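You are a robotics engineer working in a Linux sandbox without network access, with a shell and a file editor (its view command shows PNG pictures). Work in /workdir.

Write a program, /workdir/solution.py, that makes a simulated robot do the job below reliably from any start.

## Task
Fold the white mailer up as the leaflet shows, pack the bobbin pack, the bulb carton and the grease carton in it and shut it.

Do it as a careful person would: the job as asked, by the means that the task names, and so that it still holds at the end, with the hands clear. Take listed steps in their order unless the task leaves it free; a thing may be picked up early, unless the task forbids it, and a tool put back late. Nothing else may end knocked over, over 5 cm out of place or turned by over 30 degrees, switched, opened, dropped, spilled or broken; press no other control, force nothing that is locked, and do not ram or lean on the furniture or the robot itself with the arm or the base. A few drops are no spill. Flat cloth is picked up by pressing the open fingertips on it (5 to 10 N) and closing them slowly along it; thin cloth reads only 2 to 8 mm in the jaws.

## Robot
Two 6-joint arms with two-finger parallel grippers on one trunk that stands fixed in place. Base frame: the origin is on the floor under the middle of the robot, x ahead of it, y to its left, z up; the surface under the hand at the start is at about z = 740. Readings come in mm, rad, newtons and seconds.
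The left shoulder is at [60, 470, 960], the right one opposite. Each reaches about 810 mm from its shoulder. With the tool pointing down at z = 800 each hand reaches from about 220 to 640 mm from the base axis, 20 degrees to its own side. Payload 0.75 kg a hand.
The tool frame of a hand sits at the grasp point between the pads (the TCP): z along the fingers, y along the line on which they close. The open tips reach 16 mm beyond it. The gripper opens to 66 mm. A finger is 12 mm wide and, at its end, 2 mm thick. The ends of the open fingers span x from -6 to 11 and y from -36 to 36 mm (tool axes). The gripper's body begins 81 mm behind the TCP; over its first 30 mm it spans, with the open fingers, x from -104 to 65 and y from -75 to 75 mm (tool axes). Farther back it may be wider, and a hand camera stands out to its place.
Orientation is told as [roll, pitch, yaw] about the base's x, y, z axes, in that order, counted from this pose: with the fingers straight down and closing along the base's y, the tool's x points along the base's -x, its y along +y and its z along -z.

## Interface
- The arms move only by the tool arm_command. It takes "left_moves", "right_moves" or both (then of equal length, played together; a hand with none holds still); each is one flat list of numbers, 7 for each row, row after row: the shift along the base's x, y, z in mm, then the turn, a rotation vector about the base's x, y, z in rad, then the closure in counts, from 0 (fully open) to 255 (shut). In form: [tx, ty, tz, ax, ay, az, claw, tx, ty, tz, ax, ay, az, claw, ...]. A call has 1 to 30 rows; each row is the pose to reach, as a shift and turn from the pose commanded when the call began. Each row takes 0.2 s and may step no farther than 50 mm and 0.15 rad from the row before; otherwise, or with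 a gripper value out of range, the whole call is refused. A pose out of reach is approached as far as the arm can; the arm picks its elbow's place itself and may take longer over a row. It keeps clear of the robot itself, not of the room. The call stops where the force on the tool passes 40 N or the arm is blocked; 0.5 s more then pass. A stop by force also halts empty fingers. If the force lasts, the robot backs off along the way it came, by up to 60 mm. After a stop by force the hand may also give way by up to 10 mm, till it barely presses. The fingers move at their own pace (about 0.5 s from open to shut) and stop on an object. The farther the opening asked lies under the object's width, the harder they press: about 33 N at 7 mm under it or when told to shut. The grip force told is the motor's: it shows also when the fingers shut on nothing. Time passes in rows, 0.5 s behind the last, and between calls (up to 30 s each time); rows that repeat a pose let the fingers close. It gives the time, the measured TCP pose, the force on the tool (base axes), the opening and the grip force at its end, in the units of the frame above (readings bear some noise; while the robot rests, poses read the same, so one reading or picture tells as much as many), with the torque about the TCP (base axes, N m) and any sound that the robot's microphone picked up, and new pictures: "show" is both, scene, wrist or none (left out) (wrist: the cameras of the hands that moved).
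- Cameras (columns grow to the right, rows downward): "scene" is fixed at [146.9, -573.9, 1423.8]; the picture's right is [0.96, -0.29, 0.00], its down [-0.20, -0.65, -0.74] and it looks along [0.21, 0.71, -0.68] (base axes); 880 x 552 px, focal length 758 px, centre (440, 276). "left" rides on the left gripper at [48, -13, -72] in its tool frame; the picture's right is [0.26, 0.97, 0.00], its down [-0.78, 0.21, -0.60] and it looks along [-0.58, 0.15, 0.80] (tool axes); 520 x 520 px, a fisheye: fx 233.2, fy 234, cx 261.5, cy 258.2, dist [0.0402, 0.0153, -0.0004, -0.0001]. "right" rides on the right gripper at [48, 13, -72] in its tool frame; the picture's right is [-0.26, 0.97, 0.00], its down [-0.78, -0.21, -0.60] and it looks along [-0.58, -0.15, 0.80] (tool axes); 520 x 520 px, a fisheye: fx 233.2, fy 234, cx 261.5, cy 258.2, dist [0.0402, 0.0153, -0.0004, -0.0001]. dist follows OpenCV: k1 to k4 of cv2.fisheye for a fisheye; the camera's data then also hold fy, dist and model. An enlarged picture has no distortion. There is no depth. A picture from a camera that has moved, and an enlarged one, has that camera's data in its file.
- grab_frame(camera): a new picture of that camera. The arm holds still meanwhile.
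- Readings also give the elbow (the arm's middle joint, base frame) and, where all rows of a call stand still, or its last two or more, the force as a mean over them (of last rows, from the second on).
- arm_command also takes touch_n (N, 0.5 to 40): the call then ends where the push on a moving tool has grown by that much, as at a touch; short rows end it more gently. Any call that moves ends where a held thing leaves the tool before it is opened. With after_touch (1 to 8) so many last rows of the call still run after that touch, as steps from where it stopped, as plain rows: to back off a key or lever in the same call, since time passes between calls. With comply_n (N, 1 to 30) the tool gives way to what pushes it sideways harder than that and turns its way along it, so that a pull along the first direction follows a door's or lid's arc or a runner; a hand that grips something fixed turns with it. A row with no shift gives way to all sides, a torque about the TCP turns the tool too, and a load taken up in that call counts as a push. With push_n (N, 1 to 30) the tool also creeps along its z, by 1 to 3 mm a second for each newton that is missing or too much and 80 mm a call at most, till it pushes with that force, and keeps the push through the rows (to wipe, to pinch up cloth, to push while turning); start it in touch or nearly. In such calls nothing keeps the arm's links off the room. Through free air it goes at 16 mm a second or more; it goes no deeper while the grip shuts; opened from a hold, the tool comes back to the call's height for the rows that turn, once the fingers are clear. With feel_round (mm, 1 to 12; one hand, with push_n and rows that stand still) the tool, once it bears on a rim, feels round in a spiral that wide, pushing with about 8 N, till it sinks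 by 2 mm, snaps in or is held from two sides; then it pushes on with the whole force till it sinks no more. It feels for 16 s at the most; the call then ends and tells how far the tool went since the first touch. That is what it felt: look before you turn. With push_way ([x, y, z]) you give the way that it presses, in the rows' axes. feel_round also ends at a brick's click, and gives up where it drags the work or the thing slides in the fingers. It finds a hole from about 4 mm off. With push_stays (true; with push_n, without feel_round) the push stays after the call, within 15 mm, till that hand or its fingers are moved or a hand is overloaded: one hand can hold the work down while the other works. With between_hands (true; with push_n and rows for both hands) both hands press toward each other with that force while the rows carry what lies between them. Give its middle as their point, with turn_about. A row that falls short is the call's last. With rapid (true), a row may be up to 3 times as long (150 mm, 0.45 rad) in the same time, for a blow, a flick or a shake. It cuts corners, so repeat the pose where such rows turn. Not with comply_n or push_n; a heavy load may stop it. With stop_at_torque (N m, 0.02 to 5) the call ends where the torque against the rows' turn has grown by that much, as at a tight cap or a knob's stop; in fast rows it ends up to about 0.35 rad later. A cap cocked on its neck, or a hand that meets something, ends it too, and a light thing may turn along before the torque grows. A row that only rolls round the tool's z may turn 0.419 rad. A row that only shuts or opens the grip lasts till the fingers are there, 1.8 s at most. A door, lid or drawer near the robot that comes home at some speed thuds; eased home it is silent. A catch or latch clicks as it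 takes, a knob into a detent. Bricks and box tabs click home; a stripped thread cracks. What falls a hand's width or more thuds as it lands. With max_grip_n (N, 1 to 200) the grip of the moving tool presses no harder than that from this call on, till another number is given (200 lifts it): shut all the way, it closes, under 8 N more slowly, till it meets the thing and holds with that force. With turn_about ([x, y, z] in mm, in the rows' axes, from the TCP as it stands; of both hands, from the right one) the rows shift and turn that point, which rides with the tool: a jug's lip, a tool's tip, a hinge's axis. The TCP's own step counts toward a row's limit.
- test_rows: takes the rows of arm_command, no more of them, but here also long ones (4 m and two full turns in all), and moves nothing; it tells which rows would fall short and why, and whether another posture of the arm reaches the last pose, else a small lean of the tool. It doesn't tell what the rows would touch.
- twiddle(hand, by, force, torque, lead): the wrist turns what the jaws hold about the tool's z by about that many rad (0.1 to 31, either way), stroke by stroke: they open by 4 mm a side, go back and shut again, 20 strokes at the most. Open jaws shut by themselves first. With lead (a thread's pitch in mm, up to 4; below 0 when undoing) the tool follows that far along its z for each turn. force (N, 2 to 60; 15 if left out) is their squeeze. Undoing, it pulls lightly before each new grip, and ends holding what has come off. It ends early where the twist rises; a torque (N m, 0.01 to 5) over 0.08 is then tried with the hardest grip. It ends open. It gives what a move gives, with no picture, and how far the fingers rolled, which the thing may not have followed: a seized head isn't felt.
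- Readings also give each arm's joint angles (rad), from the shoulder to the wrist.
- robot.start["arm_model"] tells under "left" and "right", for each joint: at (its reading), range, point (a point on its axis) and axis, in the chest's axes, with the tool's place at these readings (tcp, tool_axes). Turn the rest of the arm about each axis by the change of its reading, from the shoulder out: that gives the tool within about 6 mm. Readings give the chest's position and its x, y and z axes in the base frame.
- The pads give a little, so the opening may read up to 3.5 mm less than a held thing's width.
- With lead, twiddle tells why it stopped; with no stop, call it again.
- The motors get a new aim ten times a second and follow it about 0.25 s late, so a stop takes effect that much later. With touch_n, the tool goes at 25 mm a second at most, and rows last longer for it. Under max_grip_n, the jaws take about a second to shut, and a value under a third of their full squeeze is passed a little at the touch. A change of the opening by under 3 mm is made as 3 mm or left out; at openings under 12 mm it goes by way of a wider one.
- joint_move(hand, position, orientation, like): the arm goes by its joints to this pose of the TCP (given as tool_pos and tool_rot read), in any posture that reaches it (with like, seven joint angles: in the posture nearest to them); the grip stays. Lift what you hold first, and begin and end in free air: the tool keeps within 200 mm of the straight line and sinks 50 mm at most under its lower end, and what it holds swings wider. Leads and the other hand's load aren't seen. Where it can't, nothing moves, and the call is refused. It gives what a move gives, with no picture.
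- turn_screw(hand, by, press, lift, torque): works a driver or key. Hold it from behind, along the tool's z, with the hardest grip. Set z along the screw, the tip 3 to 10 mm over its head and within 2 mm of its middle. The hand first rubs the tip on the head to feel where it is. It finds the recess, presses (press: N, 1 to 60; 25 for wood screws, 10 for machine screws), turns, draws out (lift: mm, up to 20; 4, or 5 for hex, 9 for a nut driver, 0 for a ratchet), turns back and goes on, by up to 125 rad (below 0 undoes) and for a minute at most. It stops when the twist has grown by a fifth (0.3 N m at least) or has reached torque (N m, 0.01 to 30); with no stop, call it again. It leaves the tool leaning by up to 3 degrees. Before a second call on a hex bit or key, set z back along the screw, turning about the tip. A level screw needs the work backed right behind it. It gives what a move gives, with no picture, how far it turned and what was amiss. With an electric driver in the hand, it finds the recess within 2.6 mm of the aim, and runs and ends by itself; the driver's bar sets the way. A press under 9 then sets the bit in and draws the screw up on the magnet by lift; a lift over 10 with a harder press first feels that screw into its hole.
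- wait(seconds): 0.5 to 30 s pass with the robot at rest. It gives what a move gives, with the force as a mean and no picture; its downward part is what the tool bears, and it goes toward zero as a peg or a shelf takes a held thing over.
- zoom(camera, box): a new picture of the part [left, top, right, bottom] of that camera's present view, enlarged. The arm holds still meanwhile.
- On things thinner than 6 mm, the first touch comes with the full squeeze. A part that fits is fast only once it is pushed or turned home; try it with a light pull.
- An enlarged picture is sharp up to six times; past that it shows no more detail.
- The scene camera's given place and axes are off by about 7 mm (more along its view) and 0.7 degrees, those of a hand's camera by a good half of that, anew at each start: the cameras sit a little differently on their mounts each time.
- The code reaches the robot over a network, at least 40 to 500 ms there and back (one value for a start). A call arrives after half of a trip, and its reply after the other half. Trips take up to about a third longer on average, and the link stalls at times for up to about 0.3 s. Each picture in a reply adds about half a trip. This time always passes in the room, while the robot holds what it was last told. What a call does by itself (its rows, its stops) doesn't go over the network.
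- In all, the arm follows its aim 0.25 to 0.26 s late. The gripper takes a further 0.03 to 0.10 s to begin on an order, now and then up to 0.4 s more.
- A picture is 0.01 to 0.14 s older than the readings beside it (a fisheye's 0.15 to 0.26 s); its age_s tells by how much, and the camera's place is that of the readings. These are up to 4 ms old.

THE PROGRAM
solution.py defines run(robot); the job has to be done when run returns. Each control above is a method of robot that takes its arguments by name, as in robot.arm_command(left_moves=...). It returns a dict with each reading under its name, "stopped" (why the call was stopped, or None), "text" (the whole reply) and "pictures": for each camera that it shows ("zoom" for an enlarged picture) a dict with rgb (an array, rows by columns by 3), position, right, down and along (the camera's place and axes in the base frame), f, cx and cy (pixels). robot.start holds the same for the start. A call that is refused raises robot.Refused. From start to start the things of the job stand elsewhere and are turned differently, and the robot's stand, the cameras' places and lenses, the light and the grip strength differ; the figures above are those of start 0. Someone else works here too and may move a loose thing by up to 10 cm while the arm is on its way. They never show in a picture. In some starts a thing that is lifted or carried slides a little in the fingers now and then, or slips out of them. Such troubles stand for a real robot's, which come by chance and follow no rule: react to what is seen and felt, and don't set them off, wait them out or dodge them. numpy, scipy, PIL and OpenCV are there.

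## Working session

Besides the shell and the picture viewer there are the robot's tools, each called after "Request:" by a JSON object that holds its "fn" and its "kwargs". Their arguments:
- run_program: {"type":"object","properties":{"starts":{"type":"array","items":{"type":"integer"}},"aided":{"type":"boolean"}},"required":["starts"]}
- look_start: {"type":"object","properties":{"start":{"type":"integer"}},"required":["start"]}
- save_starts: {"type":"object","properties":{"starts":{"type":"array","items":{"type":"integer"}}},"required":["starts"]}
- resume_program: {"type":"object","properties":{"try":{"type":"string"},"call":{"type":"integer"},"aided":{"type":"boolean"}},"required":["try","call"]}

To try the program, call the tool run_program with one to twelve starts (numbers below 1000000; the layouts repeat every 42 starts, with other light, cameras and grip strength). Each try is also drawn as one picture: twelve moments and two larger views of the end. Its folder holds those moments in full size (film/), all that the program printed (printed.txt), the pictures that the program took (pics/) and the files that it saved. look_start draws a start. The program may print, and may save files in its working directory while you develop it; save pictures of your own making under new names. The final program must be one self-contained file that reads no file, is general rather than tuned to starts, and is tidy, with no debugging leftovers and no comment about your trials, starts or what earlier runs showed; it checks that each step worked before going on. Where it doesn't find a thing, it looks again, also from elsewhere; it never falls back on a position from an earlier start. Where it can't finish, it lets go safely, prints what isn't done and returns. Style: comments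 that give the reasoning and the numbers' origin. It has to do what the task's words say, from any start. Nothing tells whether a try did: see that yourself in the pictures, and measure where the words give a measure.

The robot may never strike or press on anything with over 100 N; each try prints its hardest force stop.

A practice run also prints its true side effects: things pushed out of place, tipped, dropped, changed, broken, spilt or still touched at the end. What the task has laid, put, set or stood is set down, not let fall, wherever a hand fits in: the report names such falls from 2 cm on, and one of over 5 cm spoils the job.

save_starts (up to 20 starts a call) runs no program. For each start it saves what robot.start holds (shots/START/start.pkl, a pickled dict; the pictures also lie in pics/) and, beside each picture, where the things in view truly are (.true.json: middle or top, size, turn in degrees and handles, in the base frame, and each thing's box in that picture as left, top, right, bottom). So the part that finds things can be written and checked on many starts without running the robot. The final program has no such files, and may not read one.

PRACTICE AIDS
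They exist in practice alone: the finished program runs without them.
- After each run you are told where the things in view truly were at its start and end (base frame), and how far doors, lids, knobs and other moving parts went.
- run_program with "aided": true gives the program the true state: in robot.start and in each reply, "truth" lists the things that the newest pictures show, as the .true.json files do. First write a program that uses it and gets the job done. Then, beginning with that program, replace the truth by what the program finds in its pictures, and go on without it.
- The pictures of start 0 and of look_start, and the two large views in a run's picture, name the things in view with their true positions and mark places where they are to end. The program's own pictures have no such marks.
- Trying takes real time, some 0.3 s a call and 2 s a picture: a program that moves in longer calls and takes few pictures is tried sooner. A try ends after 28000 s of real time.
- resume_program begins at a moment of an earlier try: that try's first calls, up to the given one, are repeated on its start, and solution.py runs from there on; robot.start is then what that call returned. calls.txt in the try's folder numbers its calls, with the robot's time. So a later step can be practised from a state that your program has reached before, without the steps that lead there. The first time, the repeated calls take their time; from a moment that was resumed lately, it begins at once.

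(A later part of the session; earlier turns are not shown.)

```bash
cd /workdir && cat src/p2_mailer.py src/p3_vision.py
```

```text
# ---------------------------------------------------------------- the mailer

TABLE = 740.0
CARD = 3.0
LEFT, RIGHT = -1, 1


def mirrored(half):
    return half + [(-x, y) for x, y in half[::-1]]


# The flat blank, traced from rectified pictures: x to its right, y toward its lid, from the middle of its bottom.
# name: (the panel it hangs on, a point of its crease, the way it points when flat, outline anticlockwise)
PANELS = {
    "base": (None, (0, 0), None, mirrored([(83.3, -54), (83.3, 54)])),
    "front": ("base", (0, -54), -Y, mirrored([(0, -95.5), (7.4, -98.6), (10.5, -106), (80, -106), (80, -54)])),
    "back": ("base", (0, 54), Y, mirrored([(80, 54), (80, 107)])),
    "lid": ("back", (0, 107), Y, mirrored([(72.3, 107), (72.3, 211.5)])),
    "flap": ("lid", (0, 211.5), Y, mirrored([(67.3, 211.5), (67.3, 236), (65.6, 244.4), (60.9, 251.6), (53.7, 256.3),
                                             (45.3, 258)])),
}
EAR = [(80, 56.5), (126, 56.5), (129.3, 60), (129.3, 88), (104.5, 102.2), (80, 104.2)]
for _side in (LEFT, RIGHT):
    for _name, _parent, _x, _outline in [
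            ("front ear", "front", 80, [(x, -y) for x, y in EAR[::-1]]),
            ("back ear", "back", 80, EAR),
            ("outer", "base", 83.3, [(83.3, -55), (136.4, -55), (136.4, 55), (83.3, 55)]),
            ("top", ("outer", _side), 136.4, [(136.4, -51.2), (143.1, -51.2), (143.1, 51.2), (136.4, 51.2)]),
            ("inner", ("top", _side), 143.1, [(143.1, -51), (193.4, -47.6), (193.4, -38), (196.2, -38), (196.2, -18),
                                              (193.4, -18), (193.4, 18), (196.2, 18), (196.2, 38), (193.4, 38),
                                              (193.4, 47.6), (143.1, 51)]),
            ("wing", "lid", 72.3, [(72.3, 109.3), (80, 110.3), (88.5, 114.7), (100, 126), (108.7, 138.6), (115.7, 154),
                                   (115.7, 189.4), (72.3, 204.2)])]:
        PANELS[_name, _side] = (_parent, (_side * _x, 0), _side * X, [(_side * x, y) for x, y in _outline[::_side]])
NAMES = list(PANELS)
HINGES = NAMES[1:]
FLAT = dict.fromkeys(HINGES, 0.1)        # how far the creases of the unfolded blank may be off


def title(name):
    return f"{'left' if name[1] == LEFT else 'right'} {name[0]} panel" if isinstance(name, tuple) else f"{name} panel"


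def lineage(name):
    return [] if name is None else [name] + lineage(PANELS[name][0])


CARRIES = np.array([[hinge in lineage(name) for hinge in HINGES] for name in NAMES])
GRID, CORNER = 0.5, vec(-200, -110)      # a chart of the blank that tells which panel a point is on
CHART = np.full((750, 800), -1, np.int32)
for _k, _panel in enumerate(PANELS.values()):
    cv2.fillPoly(CHART, [np.round((np.array(_panel[3]) - CORNER) / GRID).astype(np.int32)], _k)


def panel_at(points):
    cells = np.round((points - CORNER) / GRID).clip(0, (799, 749)).astype(int)
    return CHART[cells[..., 1], cells[..., 0]]


def trace_edges():
    """Points 4 mm apart on all outlines: place, outward normal, panel, and whether the card is cut there."""
    found = []
    for k, panel in enumerate(PANELS.values()):
        corners = np.array(panel[3], float)
        for a, b in zip(corners, np.roll(corners, -1, axis=0)):
            count = int(np.linalg.norm(b - a) / 4)
            for t in (np.arange(count) + 0.5) / count:
                point, out = a + t * (b - a), unit(b - a)[::-1] * (1, -1)
                found.append(((*point, CARD / 2), (*out, 0), k, panel_at(point + 0.9 * out) < 0))
    return map(np.array, zip(*found))


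EDGE_POINT, EDGE_OUT, EDGE_PANEL, EDGE_CUT = trace_edges()
FACE_POINT = np.array([(x, y, CARD / 2) for x in range(-196, 197, 7) for y in range(-105, 258, 7)])
FACE_POINT = FACE_POINT[panel_at(FACE_POINT[:, :2]) >= 0]


class Mailer:
    """Where the mailer's bottom lies (x, y, yaw) and how far each crease is folded, in degrees."""

    def __init__(self, x, y, yaw, folds=()):
        self.site, self.origin, self.rot = vec(x, y, yaw), vec(x, y, TABLE), about(Z, yaw)
        self.folds = {**dict.fromkeys(HINGES, 0.0), **dict(folds)}

    def at(self, site):
        return Mailer(*site, self.folds)

    def bent(self, folds):
        return Mailer(*self.site, {**self.folds, **folds})

    def nudged(self, change):
        return Mailer(*self.site + change[:3], {n: self.folds[n] + c for n, c in zip(HINGES, change[3:])})

    def world(self, points):
        return np.asarray(points, float) @ self.rot.T + self.origin

    def local(self, points):
        return (points - self.origin) @ self.rot

    def goal(self, tip, rot, gap, push=(0, 0, 0)):
        return Goal(self.world(tip), self.rot @ rot, gap, self.rot @ push)

    def frames(self):
        """Rotations and shifts that take the panels from the flat blank to their places in the room."""
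        frames = {"base": (self.rot, self.origin)}
        for name in HINGES:
            parent, crease, way, _ = PANELS[name]
            rot, shift = frames[parent]
            own, crease = turn(vec(way[1], -way[0], 0) * np.radians(self.folds[name])), vec(*crease, CARD / 2)
            frames[name] = rot @ own, shift + rot @ (crease - own @ crease)
        return map(np.array, zip(*frames.values()))

    def placed(self, points, panels):
        rots, shifts = self.frames()
        return np.einsum("nij,nj->ni", rots[panels], points) + shifts[panels]

    def outline(self):
        return self.placed(EDGE_POINT[EDGE_CUT], EDGE_PANEL[EDGE_CUT])

    def cloud(self):
        return np.vstack([self.outline(), self.placed(FACE_POINT, panel_at(FACE_POINT[:, :2]))])


# ---------------------------------------------------------------- seeing

class View:
    """A fisheye picture, balanced so that white card reads 1, with the arms blanked out."""

    def __init__(self, picture, arm, arms):
        self.picture, self.arm, self.q = picture, arm, arm.q.copy()
        rgb = cv2.GaussianBlur(picture["rgb"].astype(np.float32), (0, 0), 0.7)
        unclipped = rgb[rgb.max(2) < 250]
        self.white = np.median(unclipped[unclipped[:, 2] >= np.percentile(unclipped[:, 2], 97)], axis=0)
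        # A camera's tint stays while its exposure wanders; once it is known, no card need be in the picture.
        self.rgb = rgb / (self.white if arm.white is None else arm.white * max(self.white[2] / arm.white[2], 0.88))
        red, green, blue = np.moveaxis(self.rgb, 2, 0)
        # Shading hides the card's edges in brightness, but not in colour: table and cut edges are tan.
        self.tan, self.green = red - blue, green.copy()
        self.hue = self.tan / (red + blue + 0.02)      # card 0 to 0.05, table 0.13 to 0.2
        self.tone = np.dstack([np.log(green + 0.05), 1.3 * np.log((red + 0.05) / (blue + 0.05))])
        self.open = np.zeros(red.shape, np.uint8)
        cv2.circle(self.open, (260, 260), 258, 1, -1)
        place, axes = self.camera()
        for other in arms:
            pieces = hand_pieces(*other.pose(), other.width)
            if other is arm:
                pieces = pieces[:-len(BLOCKS)]
            else:
                pieces += [BALL + point for point in other.links(other.q)]
            for piece in pieces:
                piece = piece[(piece - place) @ axes[:, 2] > 5]
                if len(piece):
                    cv2.fillConvexPoly(self.open, cv2.convexHull(self.project(piece).astype(np.int32)), 0)
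        self.open = cv2.erode(self.open, np.ones((7, 7), np.uint8), borderValue=0)
        white = (self.hue < 0.07) & (green > 0.35)
        self.kind = (white * 1.0 - (self.hue > 0.1)).astype(np.float32) * self.open    # card 1, table -1

    def camera(self):
        return self.arm.camera(self.q)

    def project(self, points, camera=None):
        place, axes = self.camera() if camera is None else camera
        p, local = self.picture, (points - place) @ axes
        radius = np.hypot(local[..., 0], local[..., 1]) + 1e-9
        angle = np.arctan2(radius, local[..., 2])
        scale = angle * np.polyval([*p["dist"][::-1], 1], angle ** 2) / radius
        return np.stack([p["cx"] + p["f"] * scale * local[..., 0], p["cy"] + p["fy"] * scale * local[..., 1]], -1)

    def on_plane(self, pixel, height):
        """The point at that height which a pixel shows."""
        p, (place, axes) = self.picture, self.camera()
        flat = (pixel - (p["cx"], p["cy"])) / (p["f"], p["fy"])
        angle = radius = np.linalg.norm(flat) + 1e-9
        for _ in range(6):
            angle = radius / np.polyval([*p["dist"][::-1], 1], angle ** 2)
        ray = axes @ (*flat * np.sin(angle) / radius, np.cos(angle))
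        return place + ray * (height - place[2]) / min(ray[2], -0.01)


def sample(image, pixels):
    """Values at a 2-D array of pixel places; nothing beyond the border."""
    return cv2.remap(image, pixels.astype(np.float32), None, cv2.INTER_LINEAR)


def dot(a, b):
    return (a * b).sum(-1)


# Edge points: their panels, their places, the way across them away from the card, how wide the cut card's tan flutes
# look beyond them, whether they are the whole mailer's silhouette, and whether they lie on the table.
Edges = namedtuple("Edges", "panel point across band alone lying")


def seen_edges(view, camera, mailer, everywhere=False):
    """The mailer's edges that should show in a view."""
    rots, shifts = mailer.frames()
    own = rots[EDGE_PANEL]
    points = np.einsum("nij,nj->ni", own, EDGE_POINT) + shifts[EDGE_PANEL]
    out, face = np.einsum("nij,nj->ni", own, EDGE_OUT), own[:, :, 2]
    lying = (face[:, 2] > 0.95) & (points[:, 2] < TABLE + 10)
    ray = camera[0] - points
    far = np.linalg.norm(ray, axis=1)
    ray /= far[:, None]
    face = face * np.sign(dot(face, ray))[:, None]
    facing = dot(out, ray)
    across = np.cross(ray, np.cross(face, out))
    across *= (np.sign(dot(across, out - face * (facing > 0)[:, None])) / np.linalg.norm(across, axis=1))[:, None]
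    points = points + face * np.where(EDGE_CUT | (facing < 0), CARD / 2, -CARD / 2)[:, None]
    band = np.where(EDGE_CUT, -CARD * dot(face, across), 0).clip(0)
    eye = np.einsum("kj,kji->ki", camera[0] - shifts, rots)[:, None]
    number = np.arange(len(NAMES))[:, None]

    def behind(step):
        """How far behind the edge the first other panel is met when looking `step` mm past it."""
        rays = (points + step * across - camera[0]) @ rots
        t = (CARD / 2 - eye[..., 2]) / (rays[..., 2] + 1e-9)
        on = panel_at(eye[..., :2] + t[..., None] * rays[..., :2]) == number
        return (np.where(on & (t > 0) & (number != EDGE_PANEL), t, np.inf).min(0) - 1) * far

    beyond = behind(3.5)
    flutes = (band * view.picture["f"] / far > 1.2) & (behind(2) > 0)
    shown = (beyond > np.where(EDGE_CUT & ~lying, 10, 1000)) | flutes
    shown &= (behind(-2) > 0) & ((dot(face, ray) > 0.15) | (facing > 0))
    shown &= everywhere or sample(view.open, view.project(points, camera)[None])[0] > 0
    return Edges(*(column[shown] for column in (EDGE_PANEL, points, across, band, np.isinf(beyond), lying)))


def find_edges(view, camera, edges, reach):
    """Seek the edges within `reach` pixels: which are found, how far off in mm, and pixels per mm."""
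    if not len(edges.point):
        return np.zeros(0, bool), np.zeros(0), np.zeros(0)
    pixels = view.project(edges.point, camera)
    way = view.project(edges.point + edges.across, camera) - pixels
    scale = np.linalg.norm(way, axis=1)
    way = (way / scale[:, None])[:, None]
    steps = np.arange(-reach - 1, reach + 1.01, 0.5)
    lines = pixels[:, None] + steps[None, :, None] * way

    def change(image, places):
        return sample(image, places + way) - sample(image, places - way)

    def contrast(places):
        along = 1.5 * way[..., ::-1] * (1, -1)
        return np.linalg.norm(sum(change(view.tone, places + k * along) for k in (-1, 0, 1)), axis=2) / 3

    # Lying card is white and ends in tan, or in the dark beyond the table. Raised card takes on the table's colour, so there any step will do,
    # and best one on each side of the flutes.
    steep = [np.log1p(contrast(lines + shift) / 0.05) for shift in (0, (edges.band * scale)[:, None, None] * way)]
    ending = np.maximum(change(view.tan, lines) / 0.025, -change(view.green, lines) / 0.14)
    rise = np.where(edges.lying[:, None], ending, (steep[0] + steep[1]) / 1.2)
    peak = (rise > 1) & (~edges.lying[:, None] | (sample(view.kind, lines - 2.5 * way) > 0.3))
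    peak[:, 2:-2] &= rise[:, 2:-2] >= np.maximum(rise[:, 1:-3], rise[:, 3:-1])
    best = 2 + (np.minimum(rise, 2.4) * peak * np.exp(-(steps / reach) ** 2))[:, 2:-2].argmax(1)
    rows = np.arange(len(best))
    a, b, c = rise[rows, best - 1], rise[rows, best], rise[rows, best + 1]
    shift = steps[best] + 0.5 * np.clip(0.5 * (a - c) / np.minimum(a - 2 * b + c, -1e-6), -1, 1)
    return peak[rows, best], shift / scale, scale


Fit = namedtuple("Fit", "mailer hits tries doubt matches")


def fit_mailer(views, guess, loose=(), wobble=0.3, reaches=(14, 10, 7, 5, 3, 2, 2)):
    """Lay the model's edges on the pictures' by moving it, bending its creases and letting the cameras give a little.

    `loose` tells by how many degrees creases may be off (2 if unnamed), `wobble` the same of the cameras.
    The result counts, by panel, the edge points found and sought; `doubt` is the spread left in each figure.
    """
    spread = np.r_[30, 30, 15, [dict(loose).get(name, 2) for name in HINGES],
                   np.tile([4 * wobble] * 3 + [wobble] * 3, len(views))]
    state, degree = np.zeros(len(spread)), np.radians(1)
    for reach in reaches:
        mailer = guess.nudged(state)
        rots, shifts = mailer.frames()
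        creases = np.array([rot @ (*PANELS[n][1], CARD / 2) + s for n, rot, s in zip(NAMES, rots, shifts)][1:])
        axes = np.array([rot @ np.cross(PANELS[n][2], Z) for n, rot in zip(HINGES, rots[1:])])
        rows, misses, matches, hits, tries = [], [], [], np.zeros(len(NAMES)), np.zeros(len(NAMES))
        for k, view in enumerate(views):
            first = 3 + len(HINGES) + 6 * k
            place, frame = view.camera()
            camera = place + state[first:first + 3], turn(state[first + 3:first + 6] * degree) @ frame
            edges = panels, points, across, *_ = seen_edges(view, camera, mailer)
            found, shift, scale = find_edges(view, camera, edges, reach)
            row = np.zeros((len(points), len(spread)))
            row[:, :2], row[:, 2] = across[:, :2], np.cross(points - mailer.origin, across)[:, 2] * degree
            row[:, 3:3 + len(HINGES)] = (dot(np.cross(points[:, None] - creases, across[:, None]), axes)
                                         * degree * CARRIES[panels])
            row[:, first:first + 6] = -np.c_[across, np.cross(points - camera[0], across) * degree]
            rows.append((row * scale[:, None])[found])
            misses.append((shift * scale)[found])
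            good = found & (np.abs(shift * scale) < 1.2)
            np.add.at(tries, panels, 1)
            np.add.at(hits, panels[good], 1)
            pixels, beyond = (view.project((points + across * (shift + d)[:, None])[good], camera) for d in (0, 1))
            matches.append((view, mailer.local(points[good]), pixels, (beyond - pixels) / scale[good, None]))
        rows, misses, step = np.vstack(rows), np.concatenate(misses), np.zeros(len(spread))
        for _ in range(5):
            # Neighbouring points err together, so a point counts as good to 1.5 pixels at best.
            weights = 1 / (1 + ((misses - rows @ step) / (reach / 3)) ** 2) ** 2 / max(1.5, reach / 2) ** 2
            normal = rows.T @ (rows * weights[:, None]) + np.diag(spread ** -2.0)
            step = np.linalg.solve(normal, rows.T @ (weights * misses) - state / spread ** 2)
        state += step
    mailer = guess.nudged(state)
    doubt = np.sqrt(np.diag(np.linalg.inv(normal)))
    return Fit(mailer, hits, tries, dict(zip(["x", "y", "yaw"] + HINGES, doubt)), matches)


def merit(fit):
    return fit.hits.sum() - 0.4 * fit.tries.sum()


def convincing(fit):
    """A right fit finds over half of its edge points, a wrong one a third at most."""
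    return fit.hits.sum() > max(25, 0.45 * fit.tries.sum())


def follow(views, guess, loose=()):
    """Fit the mailer; a loose crease is also tried at all angles, since a fold may have failed altogether."""
    def score(mailer):
        found = np.concatenate([find_edges(view, view.camera(), seen_edges(view, view.camera(), mailer), 2)[0]
                                for view in views])
        return found.sum() - 0.55 * len(found)

    fit = fit_mailer(views, guess, loose)
    if fit.hits.sum() < 0.7 * fit.tries.sum():       # it may have slid farther than the search for edges reaches
        other = locate(views, guess.at(fit.mailer.site), 24, 12, loose=loose)
        if merit(other) > merit(fit) + 10:
            fit = other
    for name in (name for name, spread in dict(loose).items() if spread > 4):
        best = max((fit.mailer.bent({name: angle}) for angle in range(-12, 112, 3)), key=score)
        if abs(best.folds[name] - fit.mailer.folds[name]) > 6:
            other = fit_mailer(views, best, loose)
            if score(other.mailer) > score(fit.mailer) + 4:
                fit = other
    return fit


def likely_sites(views, guess, shift, twist, count=4):
    """The sites, within `shift` mm and `twist` degrees of the guess, where the mailer's silhouette fits best."""
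    steps = np.arange(-shift, shift + 1, 12)
    grid = np.stack(np.meshgrid(steps, steps, 0), -1).reshape(-1, 1, 3)
    yaws = np.arange(-twist, twist + 1, 6)
    scores = np.zeros((len(yaws), len(grid)))
    for view in views:
        camera, kind = view.camera(), cv2.GaussianBlur(view.kind, (0, 0), 2.5)
        for k, yaw in enumerate(yaws):
            edges = seen_edges(view, camera, guess.at(guess.site + (0, 0, yaw)), everywhere=True)
            points, across = edges.point[edges.alone][::4], 9 * edges.across[edges.alone][::4]
            inner, outer = (sample(kind, view.project(grid + points + way, camera)) for way in (-across, across))
            scores[k] += np.minimum(inner, -outer).clip(-0.3, 1).sum(1)
    sites = []
    for k in np.argsort(-scores.ravel())[:300]:
        site = guess.site + (*grid[k % len(grid), 0, :2], yaws[k // len(grid)])
        if all(np.abs(site - other).max() > 13 for other in sites):
            sites.append(site)
    return sites[:count]


def locate(views, guess, shift, twist, **options):
    """The best fit among the guess and the likely sites around it."""
    sites = [guess.site] + likely_sites(views, guess, shift, twist)
    return max((fit_mailer(views, guess.at(site), **options) for site in sites), key=merit)


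def calibrate(arms, sittings):
    """Fit both arms' joint offsets and camera mounts to pictures of the flat blank.

    Each sitting is a mailer and the matches of the pictures taken while it lay still; the mailers are corrected too.
    The spreads are those that the robot's description gives for the readings and the cameras.
    """
    spread = np.tile(np.r_[np.radians([2, 1.5, 1.5, 4, 4, 4]), 3, 3, 7, np.radians([0.4] * 3)], 2)

    def misses(v):
        out = [v[:24] / spread]
        for site, (_, matches) in zip(v[24:].reshape(-1, 3), sittings):
            mailer = Mailer(*site)
            for view, points, pixels, across in matches:
                own = v[12 * HANDS.index(view.arm.name):][:12]
                seen = view.project(mailer.world(points), view.arm.camera(view.q, own[:6], own[6:]))
                out.append(dot(seen - pixels, across) * 0.3)
        return np.concatenate(out)

    first = np.concatenate([np.r_[arms[n].offsets, arms[n].mount] for n in HANDS] + [m.site for m, _ in sittings])
    fit = least_squares(misses, first, x_scale=np.r_[spread, np.tile([3, 3, 1], len(sittings))], ftol=1e-4)
    return Mailer(*fit.x[-3:]), np.sqrt(np.mean(fit.fun[24:] ** 2)) / 0.3, fit.x[:24].reshape(2, 12)
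```

```bash
cd /workdir && cat src/p4_room.py src/p5_cell.py src/p8_run.py; cat dev/d2.py
```

```text
# ---------------------------------------------------------------- the table and the cartons

CELL = 4
GROUND = np.stack(np.meshgrid(np.arange(120, 900, CELL), np.arange(-480, 620, CELL), TABLE, indexing="ij"), -1)[:, :, 0]
SLAB = (181, 838)                # the robot's own plate reaches this far forward and this high
BOARD = (35, 330)                # the leaflet leans back by so many degrees and is so tall


class Table:
    """The table's front and right edges and the foot of the leaflet, from views of the whole top."""

    def __init__(self, views, mailer):
        covered = cv2.dilate((panel_at(mailer.local(GROUND)[..., :2]) >= 0).astype(np.uint8), np.ones((7, 7)))
        charts = []
        for view in views:
            pixels = view.project(GROUND)
            red, green, blue = np.moveaxis(sample(view.rgb, pixels) + 0.01, 2, 0)
            seen = (sample(view.open, pixels) > 0) & (covered == 0)
            charts.append(np.where(seen, np.log(red * red / (green * blue)), np.nan))
        # The top's redness is above 0.4; floor and walls lie at least 0.12 lower, white paper 0.3 lower.
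        charts, xs, ys = np.array(charts), GROUND[:, 0, 0], GROUND[0, :, 1]
        self.right = self.edge(charts[:, (xs > mailer.site[0] - 50) & (xs < 700)].swapaxes(1, 2), ys, mailer.site[1])
        self.front = self.edge(charts[:, :, (ys > self.right + 15) & (ys < 350)], xs, mailer.site[0])
        self.find_leaflet(charts)

    @staticmethod
    def edge(charts, places, start):
        """Going down the charts' rows from `start`: the first that is table on one side only."""
        inner, outer = charts[:, 4:], charts[:, :-4]
        asked = (inner > 0.3) & np.isfinite(outer)
        share = ((inner - outer > 0.06) & asked).sum((0, 2)) / np.maximum(asked.sum((0, 2)), 40)
        rows = np.flatnonzero((share > 0.6) & (places[2:-2] < start))
        return places[2:-2][rows[rows > rows[-1] - 5]].mean() if len(rows) else places[0]

    def find_leaflet(self, charts):
        """Its foot is the longest straight border with table before it and paper behind it."""
        near, far = charts[:, :-4], charts[:, 4:]
        border = GROUND[2:-2][((near > 0.3) & (near < 1) & (far < 0.4 * near) & (far > -0.15)).any(0)]
        border = border[border[:, 1] > self.right]
        votes = []
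        for yaw in range(-45, 46):
            counts = np.convolve(np.histogram(border @ about(Z, yaw)[:, 0], np.arange(0, 1200, 4))[0], np.ones(3), "same")
            votes.append((counts.max(), yaw, 4 * counts.argmax() + 2))
        count, yaw, far = max(votes)
        self.board = np.zeros((0, 3))
        self.foot = None
        if count > 100:                  # three cells deep and over 130 mm long
            back, along, _ = about(Z, yaw).T
            ends = np.percentile(border[np.abs(border @ back - far) < 6] @ along, (1, 99)) + (-8, 8)
            self.foot = back, along, far, ends
            self.board = np.array([back * (far + up * sin(BOARD[0])) + along * s + Z * (TABLE + up * cos(BOARD[0]))
                                   for s in np.arange(*ends, 10) for up in range(0, BOARD[1], 10)])

    def before_leaflet(self, points):
        """How far points on the table are from the leaflet and the stand behind it."""
        if self.foot is None:
            return np.full(points.shape[:-1], 1000.0)
        back, along, far, ends = self.foot
        return np.maximum(far - points @ back, np.maximum(ends[0] - points @ along, points @ along - ends[1]))

    def margin(self, points):
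        """How far points on the table are from its edges and from the leaflet."""
        return np.minimum(self.before_leaflet(points),
                          np.minimum(points[..., 0] - max(self.front, SLAB[0]), points[..., 1] - self.right))


# name: (width, length, height), and the test for its print in a balanced picture
CARTONS = {
    "bobbin pack": ((48, 70, 17), lambda r, g, b: (b > 1.25 * r) & (b > 1.08 * g)),
    "grease carton": ((28, 80, 20), lambda r, g, b: (g > 1.12 * r) & (g > 1.02 * b)),
    "bulb carton": ((26, 62, 26), lambda r, g, b: r * r > 2.8 * g * b),
}
CUBE = np.array([(x, y, z) for x in (-0.5, 0.5) for y in (-0.5, 0.5) for z in (0, 1)])
COMPASS = np.array([(cos(a), sin(a)) for a in range(0, 360, 60)])
Spot = namedtuple("Spot", "view camera middle scale corner score shown")


class Carton(namedtuple("Carton", "name x y yaw size floor", defaults=[TABLE])):
    """A carton as it lies; `size` is its extent across (the way of `yaw`), along and up."""

    def world(self, points):
        return points * self.size @ about(Z, self.yaw).T + (self.x, self.y, self.floor)

    def cloud(self):
        steps = [np.linspace(0, 1, 2 + int(length / 7)) for length in self.size]
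        return self.world(np.stack(np.meshgrid(*steps), -1).reshape(-1, 3) - (0.5, 0.5, 0))


def printed(view, name):
    return CARTONS[name][1](*np.moveaxis(view.rgb, 2, 0)) & (view.rgb.max(2) > 0.12) & (view.open > 0)


def spot_carton(view, name, floor):
    """A carton's rough place in one view, and a cut-out that tells how much each pixel speaks for it."""
    size, own = CARTONS[name][0], printed(view, name)
    count, labels, stats, middles = cv2.connectedComponentsWithStats(cv2.dilate(own.astype(np.uint8), np.ones((7, 7))))
    areas = np.bincount(labels[own], minlength=count)
    for k in np.argsort(-areas)[:3]:
        middle = view.on_plane(middles[k], floor + size[2] / 2)
        scale = view.picture["f"] / np.linalg.norm(middle - view.camera()[0])      # pixels per mm
        if 150 < middle[0] < 850 and areas[k] > max(25, 0.12 * size[0] * size[1] * scale ** 2):
            break
    else:
        return None
    low, high = (np.clip(middles[k] + way * 85 * scale, 0, 520).astype(int) for way in (-1, 1))
    cut = np.s_[low[1]:high[1], low[0]:high[0]]
    rgb, shown = view.rgb[cut] + 0.01, view.open[cut] > 0
    tint = np.log(rgb[..., ::2] / rgb[..., 1:2])
    tan = shown & (view.kind[cut] < 0) & ~own[cut]
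    score = np.where((view.hue[cut] < 0.07) & (rgb[..., 1] > 0.55), 0.6, 0)          # the label
    if tan.any():
        score[np.linalg.norm(tint - np.median(tint[tan], axis=0), axis=2) < 0.12] = -1      # the table, lit or shaded
    cv2.fillConvexPoly(score, cv2.convexHull(np.argwhere((own & (labels == k))[cut])[:, ::-1].astype(np.int32)), 0.6)
    for other in CARTONS:
        score[printed(view, other)[cut]] = 1 if other == name else -1
    score = cv2.morphologyEx(score, cv2.MORPH_CLOSE, np.ones((5, 5)))                # print blurs into tan at its rims
    return Spot(view, view.camera(), middle, scale, low, (score * shown).astype(np.float32), shown)


def fit_carton(views, name, floor=TABLE):
    """Lay a carton's outline over its pixels in each view. Gives it, and how well it fits (1 at best), or None."""
    spots = [spot for spot in (spot_carton(view, name, floor) for view in views) if spot]
    if not spots:
        return None
    middle = max(spots, key=lambda spot: (spot.score == 1).sum()).middle
    spots = [spot for spot in spots if np.linalg.norm(spot.middle - middle) < 50]

    def covered(place, lying):
        """The score and the area inside the outline, in square mm."""
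        corners, total = Carton(name, *place, lying, floor).world(CUBE), np.zeros(2)
        for spot in spots:
            inside = np.zeros(spot.score.shape, np.uint8)
            hull = cv2.convexHull(((spot.view.project(corners, spot.camera) - spot.corner) * 16).astype(np.int32))
            cv2.fillConvexPoly(inside, hull, 255, cv2.LINE_AA, 4)
            total += vec(np.vdot(inside, spot.score), inside.sum()) / 255 / spot.scale ** 2
        return total

    fits = []
    # A carton that has fallen may lie on its side; its broad face is the likelier.
    for odds, order in ((1, (0, 1, 2)), (0.88, (2, 1, 0))):
        lying = vec(*CARTONS[name][0])[list(order)]
        place = max(((middle[0] + dx, middle[1] + dy, yaw) for dx, dy in [(0, 0), *(7 * COMPASS)]
                     for yaw in range(0, 180, 15)), key=lambda place: covered(place, lying)[0])
        simplex = place + np.vstack([np.zeros(3), np.diag([4, 4, 8])])
        fit = minimize(lambda place: -covered(place, lying)[0], place, method="Nelder-Mead",
                       options={"initial_simplex": simplex, "xatol": 0.3, "fatol": 3})
        fits.append((-odds * fit.fun, Carton(name, *fit.x, lying, floor), -fit.fun / covered(fit.x, lying)[1]))
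    return max(fits, key=lambda fit: fit[0])[1:]


# ---------------------------------------------------------------- getting about and looking

LOOKOUTS = [(260, -100), (130, -220), (380, -60)]


def hand_of(side):
    return HANDS[side == RIGHT]


def side_of(hand):
    return RIGHT if hand == "right" else LEFT


class Cell:
    """The robot with all that it knows of the room, and moves that keep clear of it."""

    def __init__(self, robot):
        self.robot, self.rig = robot, Rig(robot)
        self.arms = self.rig.arms
        self.box = self.table = None
        self.cartons, self.sittings = {}, []

    def gauge(self, hand, without=(), load=None, mailer=None):
        """A function of joint angles and gap: the room that is left round that arm, in mm.

        The need grows from nothing at the fingertips to 14 mm at the hand's body. `load` is a held thing, in tool axes.
        """
        arm, other = self.arms[hand], self.arms[hand_of(-side_of(hand))]
        things = {**self.cartons, "mailer": mailer or self.box}
        clouds = [thing.cloud() for name, thing in things.items() if thing and name not in without]
        tree = cKDTree(np.vstack([vec(0, 0, 0), *clouds, *([self.table.board] if self.table else [])]))
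        partner = hand_pieces(*other.pose(), other.width) + [BALL + point for point in other.links(other.q)]
        partner = cKDTree(np.zeros((1, 3)) if "partner" in without else np.vstack(partner))

        def room(q, gap):
            tip, rot = arm.pose(q)
            own = np.vstack(hand_pieces(0, np.eye(3), gap) + ([] if load is None else [load]))
            points = np.vstack([own @ rot.T + tip, arm.links(q)[12:]])
            need = np.r_[np.clip(-0.13 * own[:, 2] - 1, 0, 14), [55] * 8]
            slab = points[:, ::2] - SLAB
            free = np.minimum.reduce([tree.query(points, distance_upper_bound=90)[0], points[:, 2] - TABLE + 4,
                                      partner.query(points, distance_upper_bound=110)[0] - 12,
                                      np.linalg.norm(slab.clip(0), axis=1) + slab.max(1).clip(None, 0)])
            return (free - need).min()
        return room

    def ease(self, hand, goals, room):
        """The least room along some goals; nearness to a stretched arm, a straight wrist or a joint's end counts too."""
        arm, least = self.arms[hand], np.inf
        for goal in goals:
            try:
                q = arm.angles(goal.tip, goal.rot)
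            except Unfinished:
                return -np.inf
            joints = min(q[4] - 0.25, (q - arm.limits[:, 0]).min(), (arm.limits[:, 1] - q).min())
            least = min(least, arm.latitude(q) / 2, 60 * joints, room(q, goal.gap))
        return least

    def here(self, hand):
        arm = self.arms[hand]
        return Goal(*arm.pose(arm.aim), arm.gap)

    def travel(self, hand, goal, without=(), load=None, pace=28):
        """Take a hand through free air to a goal, by the shortest of some detours that leaves room."""
        arm, room, aside = self.arms[hand], self.gauge(hand, without, load), -side_of(hand) * Y
        ends = [(arm.aim, self.here(hand)), (arm.angles(goal.tip, goal.rot), goal)]
        tight = [room(q, end.gap) for q, end in ends]

        def spare(a, b):
            """Room beyond the 8 mm wanted on the way, or beyond what the ends themselves have."""
            rows, straight = arm.cut(*a, *b, 12)
            return min(room(q, gap) + 1 - min(8, *(t + 60 * np.abs(q - end[0]).sum() for t, end in zip(tight, ends)))
                       for q, gap, _ in arm.leg(*a, *b, int(rows) + 1, straight))

        def exits(q, end):
            back, found = -end.rot[:, 2], [(0, (q, end))]
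            for way in (40 * Z, 100 * Z, 200 * Z, 80 * back, 80 * back + 120 * Z, 120 * aside + 60 * Z,
                        100 * aside - 80 * X + 120 * Z, 150 * aside - 60 * X + 240 * Z):
                moved = end._replace(tip=end.tip + way)
                if self.ease(hand, [moved], room) > 0:
                    found.append((np.linalg.norm(way), (arm.angles(moved.tip, moved.rot), moved)))
            return found

        best, known = (spare(*ends), []), {}
        if best[0] < 0:
            outs, ins = exits(*ends[0]), exits(*ends[1])
            for _, i, k in sorted((a[0] + b[0], i, k) for i, a in enumerate(outs) for k, b in enumerate(ins))[1:]:
                out, into = outs[i][1], ins[k][1]
                for key, leg in (((0, i), (ends[0], out)), ((1, k), (into, ends[1]))):
                    if key not in known:
                        known[key] = spare(*leg)
                least = min(known[0, i], known[1, k])
                if least > best[0]:
                    best = max(best, (min(least, spare(out, into)), [out[1], into[1]]), key=lambda way: way[0])
                if best[0] >= 0:
                    break
        if best[0] < -9:
            raise Unfinished(f"the {hand} hand has no free way to {np.round(goal.tip)}")
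        self.rig.move(**{hand: best[1] + [goal]}, pace=pace)

    def withdraw(self, hand):
        """Out of the other hand's way, on its own side."""
        side, room = side_of(hand), self.gauge(hand)
        goals = [Goal(vec(x, 60 - side * out, TABLE + up), leaning(-90 * side, 12, 180), 66)
                 for x, out, up in ((330, 320, 190), (330, 360, 240), (290, 400, 280))]
        goal = max(goals, key=lambda goal: min(10, self.ease(hand, [goal], room)))
        if np.linalg.norm(self.here(hand).tip - goal.tip) > 15:
            self.travel(hand, goal)

    def give_way(self, hand):
        """Get the other hand out of this one's way."""
        self.withdraw(hand_of(-side_of(hand)))

    # Goals below are tuples (tip, axes, gap[, push]) in the mailer's own frame.

    def fly(self, hand, goal, **options):
        self.travel(hand, self.box.goal(*goal), **options)

    def go(self, hand, *goals, **options):
        return self.rig.move(**{hand: [self.box.goal(*goal) for goal in goals]}, **options)

    def settle(self, hand, goal, **options):
        self.rig.settle(**{hand: self.box.goal(*goal)}, **options)

    def at(self, hand):
        return self.box.local(self.arms[hand].pose()[0])

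    def axes(self, hand):
        return self.box.rot.T @ self.arms[hand].pose()[1]

    def choose(self, hand, paths, without=(), enough=4):
        """The first of some paths that leaves enough room, else the roomiest."""
        room = self.gauge(hand, without)
        return max(paths, key=lambda path: min(enough, self.ease(hand, [self.box.goal(*g) for g in path], room)))

    def sweep(self, paths, chunk=3, pace=6, most=14):
        """Follow paths against a load, in short pieces; what a soft arm falls short by is added to the next piece."""
        bias = {hand: np.zeros(3) for hand in paths}
        for first in range(0, max(map(len, paths.values())), chunk):
            pieces = {hand: path[first:first + chunk] for hand, path in paths.items()}
            self.rig.move(**{hand: [self.box.goal(g[0] + bias[hand], *g[1:]) for g in piece]
                             for hand, piece in pieces.items()}, pace=pace, touching=True)
            for hand, piece in pieces.items():
                bias[hand] += 0.7 * (piece[-1][0] - self.at(hand))
                bias[hand] *= min(1, most / np.linalg.norm(bias[hand]))

    def lookout(self, y=(260, -100), leans=(0, 32)):
        """Views of the whole table from high up, first down at its front edge, then ahead at the leaflet."""
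        views = []
        for lean in leans:
            goals = {hand: Goal(vec(300, across, 1050), leaning(180, lean, 180), 0) for hand, across in zip(HANDS, y)}
            for hand in sorted(HANDS, key=lambda hand: -self.ease(hand, [goals[hand]], self.gauge(hand))):
                if self.ease(hand, [goals[hand]], self.gauge(hand)) > -5:
                    self.travel(hand, goals[hand])
            views += [self.rig.look(hand) for hand in HANDS]
        return views

    def viewpoints(self, hand, count):
        """Poses that show the blank with the joints set as differently as can be."""
        arm, room, options = self.arms[hand], self.gauge(hand), []
        target = self.box.world((0, 50, 0))
        if hand == "right":
            target[1] = min(target[1], 130)
        for azimuth, lean in [(0, 0)] + [(a, lean) for lean in (22, 42) for a in range(0, 360, 30)]:
            for camera in range(0, 360, 45):
                rot = leaning(azimuth, lean, camera)
                sight = rot @ unit((-0.3, 0, 1))         # between the camera's axis and the fingers
                for height in (180, 250) if sight[2] < -0.6 else ():
                    goal = Goal(target + sight * height / sight[2] - rot @ (arm.lens[0] - TIP), rot, 66)
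                    if goal.tip[2] > TABLE + 70 and self.ease(hand, [goal], lambda q, gap: room(q, gap) - 30) > 8:
                        options.append((arm.angles(goal.tip, rot), goal))
                        break
        options = [(q, goal) for q, goal in options if abs(q[3]) < 2.2]
        if not options:
            return []
        spread = np.array([q for q, _ in options]) * (3, 3, 3, 1, 2, 0.7)
        picks = [np.linalg.norm(spread - spread.mean(0), axis=1).argmin()]
        while len(picks) < min(count, len(spread)):
            picks.append(np.linalg.norm(spread[:, None] - spread[picks], axis=2).min(1).argmax())
        return [options[k][1] for k in sorted(picks, key=lambda k: spread[k, 5])]

    def sit(self, view, wobble):
        """Add a picture of the flat blank to those that the arms are calibrated by."""
        fit = locate([view], self.box, 36, 6, loose=FLAT, wobble=wobble)
        good = fit.hits.sum() > max(50, 0.6 * fit.tries.sum())
        if good:
            self.sittings[-1][1].extend(fit.matches)
        return good

    def portray(self, count=7):
        """Picture the flat blank from all sides with both hands, and calibrate the arms anew."""
        good = []
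        for hand in HANDS:
            self.give_way(hand)
            for goal in self.viewpoints(hand, count):
                self.travel(hand, goal)
                good.append(self.sit(self.rig.look(hand), 2))
            whites = [view.white for _, matches in self.sittings for view, *_ in matches if view.arm.name == hand]
            self.arms[hand].white = np.median(whites, axis=0) if whites else None
        box, self.blur, settings = calibrate(self.arms, self.sittings)
        if np.mean(good) < 0.6 or self.blur > 1:
            self.sittings.pop()
            raise Unfinished("the pictures of the flat mailer do not agree")
        self.adopt(box, settings)

    def adopt(self, box, settings):
        self.box = box
        for arm, own in zip(self.arms.values(), settings):
            arm.offsets, arm.mount = own[:6], own[6:]

    def survey(self):
        """Find the blank, calibrate the arms on it, and map the table and the cartons."""
        for across in LOOKOUTS:
            views = self.lookout(across)
            fit = max((locate([view], Mailer(380, 190, -90), 180, 180, loose=FLAT, wobble=3) for view in views[:3]), key=merit)
            if merit(fit) > 50:
                break
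        else:
            raise Unfinished("the flat mailer is not in sight")
        self.box = Mailer(*fit.mailer.site)
        self.sittings = [(self.box, [])]
        for view in views:
            self.sit(view, 3)
        self.adopt(*calibrate(self.arms, self.sittings)[::2])
        self.table = Table(views, self.box)
        self.portray()
        self.table = Table(views, self.box)
        self.find_cartons(CARTONS, views)

    def find_cartons(self, names, views=()):
        """Find cartons on the table, in the given views or else in new ones from several places."""
        missing = list(names)
        for across in (None, *LOOKOUTS):
            views = self.lookout(across) if across else views
            for name in list(missing):
                found = fit_carton(views, name)
                if found and found[1] > 0.4:
                    self.cartons[name] = found[0]
                    missing.remove(name)
            if not missing:
                return
        raise Unfinished(f"the {missing[0]} is not in sight")


def run(robot):
    job = Job(robot)
    steps = list(job.steps())
    try:
        while steps:
            _, step, creases = steps[0]
            job.insist(*step, loose=creases)
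            steps.pop(0)
        print("The mailer is folded, packed and shut.")
    except Unfinished as trouble:
        print(f"Stopped: {trouble}. Not done: {', '.join(name for name, *_ in steps)}.")
        job.get_clear()
    for hand in HANDS:
        with suppress(Unfinished):
            job.withdraw(hand)


import pickle, os, time, sys
np.set_printoptions(precision=1, suppress=True, linewidth=160)
TN={'front':'front wall','back':'back wall','lid':'lid','flap':'tuck flap'}
for _s,_w in((-1,'left'),(1,'right')):
    for _k,_n in (('front ear','front ear'),('back ear','back ear'),('outer','outer wall'),('top','wall top'),('inner','inner wall'),('wing','lid wing')): TN[_k,_s]=_w+' '+_n
def sh(k): return k if isinstance(k,str) else ''.join(w[0] for w in k[0].split())+'LR'[k[1]>0]
class Counted:
    def __init__(s,robot,n): s.r,s.n,s.truth,s.log=robot,n,{},[]; s.note(robot.start)
    def note(s,r):
        for t in r.get('truth') or []: s.truth[t['name']]=t
    def __getattr__(s,k):
        f=getattr(s.r,k)
        if k in('start','Refused'): return f
        def g(**kw):
            s.n+=1; r=f(**kw); s.note(r)
            if r.get('stopped') or r.get('heard') or 'out of reach' in r['text']: s.log.append(f"{s.n} ! {(r.get('stopped') or '')[:90]} {r.get('heard') or ''} {'reach' if 'out of reach' in r['text'] else ''}")
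            if k=='arm_command':
                fr=sys._getframe(1)
                while fr.f_back and fr.f_code.co_name in('move','go','settle','fly','travel','sweep','bear','<listcomp>'): fr=fr.f_back
                J=s.job; hs=[h for h in HANDS if h+'_moves' in kw]; [a.read(r) for a in J.arms.values()]; m=s.truth.get('white mailer')
                s.log.append(f"{s.n} {fr.f_code.co_name} "+' '.join(f"{h[0]}{J.at(h) if J.box else ''} g{J.arms[h].width:.0f} F{np.round(J.arms[h].force@(J.box.rot if J.box else np.eye(3)))}" for h in hs)+(f" {np.round(J.tsite()-J.box.site)} t{m['tilt']} "+J.tf()+J.tc() if m and J.box else ''))
            return r
        return g
class Dev(Job):
    TRUTH=True; gauge_=None
    def tfolds(s): return {k:s.robot.truth['white mailer '+n]['now'] for k,n in TN.items() if 'white mailer '+n in s.robot.truth}
    def tf(s): return ' '.join(f'{sh(k)}{v:.0f}' for k,v in s.tfolds().items() if abs(v)>1.5)
    def tc(s):
        m=s.robot.truth['white mailer']; M=Mailer(*m['centre'][:2],m['yaw']); o=''; last=s.__dict__.setdefault('lastc',{})
        for n,t in s.robot.truth.items():
            if any(n.endswith(c) for c in CARTONS):
                p=M.local(vec(*t['centre']))
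                if abs(p[0])<80 and abs(p[1])<60 and p[2]<40 and len(s.locked)==2 and np.abs(p-last.get(n,0)).max()>2.5: last[n]=p; o+=f" {n.split()[-2][:3].upper()}:{p[0]:.0f}:{p[1]:.0f}:{p[2]:.0f}"
        return o
    def tsite(s):
        t=s.robot.truth['white mailer']; site=vec(*t['centre'][:2],t['yaw'])
        if s.gauge_ is not None:
            a,b=Mailer(*s.gauge_[0]),Mailer(*s.gauge_[1]); site=vec(*b.world(a.local(vec(*site[:2],TABLE)))[:2],site[2]+b.site[2]-a.site[2])
        site[2]+=360*np.round((s.box.site[2]-site[2])/360); return site
    def portray(s,*a):
        super().portray(*a)
        if 'white mailer' in s.robot.truth: s.gauge_=None; s.gauge_=(s.tsite(),s.box.site); print('  cal',s.box.site,s.box.site-s.gauge_[0],round(s.blur,2),[len(m) for _,m in s.sittings])
    def find_cartons(s,names,views=()):
        super().find_cartons(names,views)
        for n in names:
            t=[v for k,v in s.robot.truth.items() if n in k]; c=s.cartons[n]
            if t: s.robot.log.append(f"{s.robot.n} FIND {n} {vec(c.x,c.y,c.yaw)} err {vec(c.x,c.y)-t[0]['centre'][:2]} local {s.box.local(vec(*t[0]['centre']))}")
    def review(s,loose): return s.watched(super().review,(loose,),{},'review')
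    def see(s,*hands,**k): return s.watched(super().see,hands,k,sys._getframe(1).f_code.co_name)
    def watched(s,f,a,k,tag):
        guess=s.box; n0=s.robot.n; look=s.rig.look; V=[]
        def rec(h):
            v=look(h); V.append((h,v.picture,{n:(a.q.copy(),a.width) for n,a in s.arms.items()})); return v
        s.rig.look=rec
        try: return f(*a,**k)
        finally:
            del s.rig.look
            if 'white mailer' in s.robot.truth:
                T=s.tfolds(); ts=s.tsite()
                s.dump.append(dict(tag=tag,n=n0,V=V,cal={h:(a.offsets,a.mount,a.white) for h,a in s.arms.items()},guess=(guess.site,guess.folds),k=k,true=(ts,T)))
                s.robot.log.append(f"{n0} SEE {tag} err {s.box.site-ts} "+' '.join(f'{sh(n)}{s.box.folds[n]:.0f}/{v:.0f}' for n,v in T.items() if abs(s.box.folds[n]-v)>4))
                if s.TRUTH: s.box=Mailer(*ts,{**guess.folds,**T})
def stages(robot,first=0,last=99,resume=None,truth=False,extra=None):
    J=Dev.__new__(Dev)
    if resume:
        d=pickle.load(open(resume,'rb')); robot=Counted(robot,d.pop('n')); robot.truth={**d.pop('truth'),**robot.truth}; J.rig=Rig.__new__(Rig); J.rig.robot=J.robot=robot; J.rig.reply=robot.start; J.rig.clicks=0; J.arms=J.rig.arms={}; J.locked=[]
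        for n,v in d.pop('arms').items(): J.arms[n]=Arm.__new__(Arm); J.arms[n].white={'left':vec(230,236,230),'right':vec(240,234,221)}[n]; J.arms[n].__dict__.update(v)
        b=d.pop('box'); J.box=Mailer(*b[0],b[1]); J.table=Table.__new__(Table); J.table.__dict__.update(d.pop('table')); J.cartons={n:Carton(*c) for n,c in d.pop('cartons').items()}; st=d.pop('start'); J.sittings=[(J.box,[])]; J.__dict__.update(d)
    else: robot=Counted(robot,0); J.__init__(robot); st=robot.start
    robot.job=J; J.dump=[]; J.TRUTH=truth; st={k:v for k,v in st.items()}; out=[]
    global print
    import builtins
    def print(*a):
        robot.log.append(f"{robot.n} PRINT "+' '.join(map(str,a))); builtins.print(robot.n,*a)
    try:
        if extra: extra(J)
        for k,(name,step,creases) in list(enumerate(J.steps()))[first:last]:
            robot.log.append(f'{robot.n} == {k} {name}')
            J.insist(*step,loose=creases)
            d={k:v for k,v in J.__dict__.items() if k not in('rig','robot','arms','box','table','cartons','sittings','dump','TRUTH','fit')}
            pickle.dump(dict(d,n=robot.n,truth=robot.truth,start=st,arms={n:dict(a.__dict__) for n,a in J.arms.items()},box=(J.box.site,J.box.folds),table=J.table.__dict__,cartons={n:tuple(c) for n,c in J.cartons.items()}),open(f'{k+1}.pkl','wb'))
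            out.append(f'{k+1}:{robot.n}')
        if last>16:
            for hand in HANDS: J.withdraw(hand)
    except Unfinished as e: print('UNFINISHED',e)
    finally:
        print(' '.join(out),J.tf())
        pickle.dump((st,J.dump),open('sees.pkl','wb')); open('log.txt','w').write('\n'.join(robot.log))
```

```bash
cd /workdir && ls runs | tail -15; for s in 3 10 31 36 38; do f=$(ls -d runs/*094*start$s 2>/dev/null | head -1); echo $f; grep -E "take_flap" $f/log.txt | grep -v SEE | awk 'NR%4==1' | cut -c1-230 | head -4; done; cat tmp/ed.py
```

```text
092_start0
092_start2
092_start4
093_start0
093_start1
093_start2
093_start38
093_start4
093_start7
094_start10
094_start19
094_start3
094_start31
094_start36
094_start38
runs/094_start3
634 take_flap l[-125.1   28.6  211.8] g46 F[-6. -7. -1.] [2. 3. 0.] t0 front89 back90 feL90 beL90 oL90 tL80 iL99 feR90 beR90 oR90 tR87 iR92
640 take_flap l[ 21.   53.8 179.8] g37 F[ 7.  8. -2.] [ 2. -1.  0.] t0 front89 back90 feL90 beL90 oL90 tL80 iL99 feR90 beR90 oR90 tR87 iR92
658 take_flap r[ 21.   58.5 224. ] g37 F[ 8. -9. -1.] [ 1. -2.  0.] t0 front90 back90 feL90 beL90 oL90 tL80 iL99 feR90 beR90 oR90 tR87 iR92 wR89
664 take_flap r[-21.4  55.3 178. ] g37 F[-4.  4.  2.] [3. 0. 0.] t0 front90 back90 feL90 beL90 oL90 tL80 iL99 feR90 beR90 oR90 tR87 iR92 wR89
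runs/094_start10
556 take_flap l[-119.5   22.9  212.9] g45 F[-6. -6.  0.] [-6.  7. -0.] t0 front89 back90 feL90 beL90 oL90 tL87 iL92 feR90 beR90 oR90 tR91 iR88
562 take_flap l[ 22.8  35.8 178.9] g36 F[5. 3. 2.] [ 2. -6. -1.] t3 front89 back90 lid-3 feL90 beL90 oL90 tL87 iL92 feR90 beR90 oR90 tR91 iR88
575 take_flap l[-63.7  33.9 239.8] g29 F[-6. -7. -2.] [-3.  1. -1.] t0 front89 back90 feL90 beL90 oL90 tL87 iL92 feR90 beR90 oR90 tR91 iR88
581 take_flap l[ 22.8  54.7 181.2] g2 F[4. 5. 7.] [ 1. -2.  0.] t0 front89 back90 feL90 beL90 oL90 tL87 iL92 feR90 beR90 oR90 tR91 iR88
runs/094_start31
589 take_flap l[-127.1   31.6  212.5] g44 F[-5. -7. -1.] [-3. -0. -1.] t0 front89 back89 feL90 beL90 oL90 tL80 iL99 feR90 beR90 oR90 tR86 iR93
595 take_flap l[ 21.6  53.4 180.1] g35 F[2. 3. 1.] [ 0. -1. -1.] t0 front89 back89 feL90 beL90 oL90 tL80 iL99 feR90 beR90 oR90 tR86 iR93
615 take_flap r[-23.4  55.7 181.1] g37 F[ 10. -11.  -0.] [-0.  1. -0.] t0 front89 back90 feL90 beL90 oL90 tL80 iL99 feR90 beR90 oR90 tR86 iR93 wR88
619 take_flap r[-21.1  56.3 179.2] g37 F[-1. -1.  1.] [-0.  1. -0.] t0 front89 back90 feL90 beL90 oL90 tL80 iL99 feR90 beR90 oR90 tR86 iR93 wR88
runs/094_start36
496 take_flap l[-124.7   32.1  213.3] g46 F[-6. -6. -0.] [-3. -3. -1.] t0 front90 back90 feL90 beL90 oL90 tL82 iL98 feR90 beR90 oR90 tR80 iR99
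502 take_flap l[ 21.7  55.8 180.9] g2 F[3. 5. 7.] [ 1. -1. -1.] t0 front90 back90 feL90 beL90 oL90 tL82 iL98 feR90 beR90 oR90 tR80 iR99
522 take_flap r[-22.7  53.5 180.6] g2 F[ 6. -8.  2.] [ 1. -2. -0.] t0 front90 back90 feL90 beL90 oL90 tL82 iL98 feR90 beR90 oR90 tR80 iR99 wR90
542 take_flap r[ 46.1  52.6 188.8] g36 F[-2.  4. -4.] [ 0. -2.  0.] t0 front90 back90 feL90 beL90 oL90 tL82 iL98 wL87 feR90 beR90 oR90 tR80 iR99 wR90
runs/094_start38
574 take_flap l[-125.3   30.6  213.1] g44 F[-4. -4.  0.] [-1. -2. -0.] t0 front89 back90 feL90 beL90 oL90 tL80 iL99 feR90 beR90 oR90 tR88 iR91
580 take_flap l[ 21.9  56.3 179.7] g2 F[4. 7. 8.] [ 1. -3.  0.] t0 front89 back90 feL90 beL90 oL90 tL80 iL99 feR90 beR90 oR90 tR88 iR91
600 take_flap r[-20.8  51.3 180.4] g37 F[-9. 11. -2.] [ 1. -0.  0.] t0 front90 back90 feL90 beL90 oL90 tL80 iL99 feR90 beR90 oR90 tR88 iR91 wR92
618 take_flap r[102.5  52.4 217.6] g36 F[-2.  3.  2.] [1. 1. 0.] t0 front90 back90 feL90 beL90 oL90 tL80 iL99 wL88 feR90 beR90 oR90 tR88 iR91 wR92
def sub(fn,a,b,n=1):
    s=open(fn).read(); assert s.count(a)>=1,(fn,a)
    if n==1: assert s.count(a)==1,(fn,a,s.count(a))
    open(fn,'w').write(s.replace(a,b))
def between(fn,a,b,new):
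    s=open(fn).read(); assert s.count(a)==1,(fn,a,s.count(a)); i=s.index(a); k=s.index(b,i+1) if b else len(s)
    open(fn,'w').write(s[:i]+new+s[k:])
p1,p2,p3,p4,p5,p6,p7=['/workdir/src/'+n for n in('p1_core.py','p2_mailer.py','p3_vision.py','p4_room.py','p5_cell.py','p6_hands.py','p7_job.py')]
```

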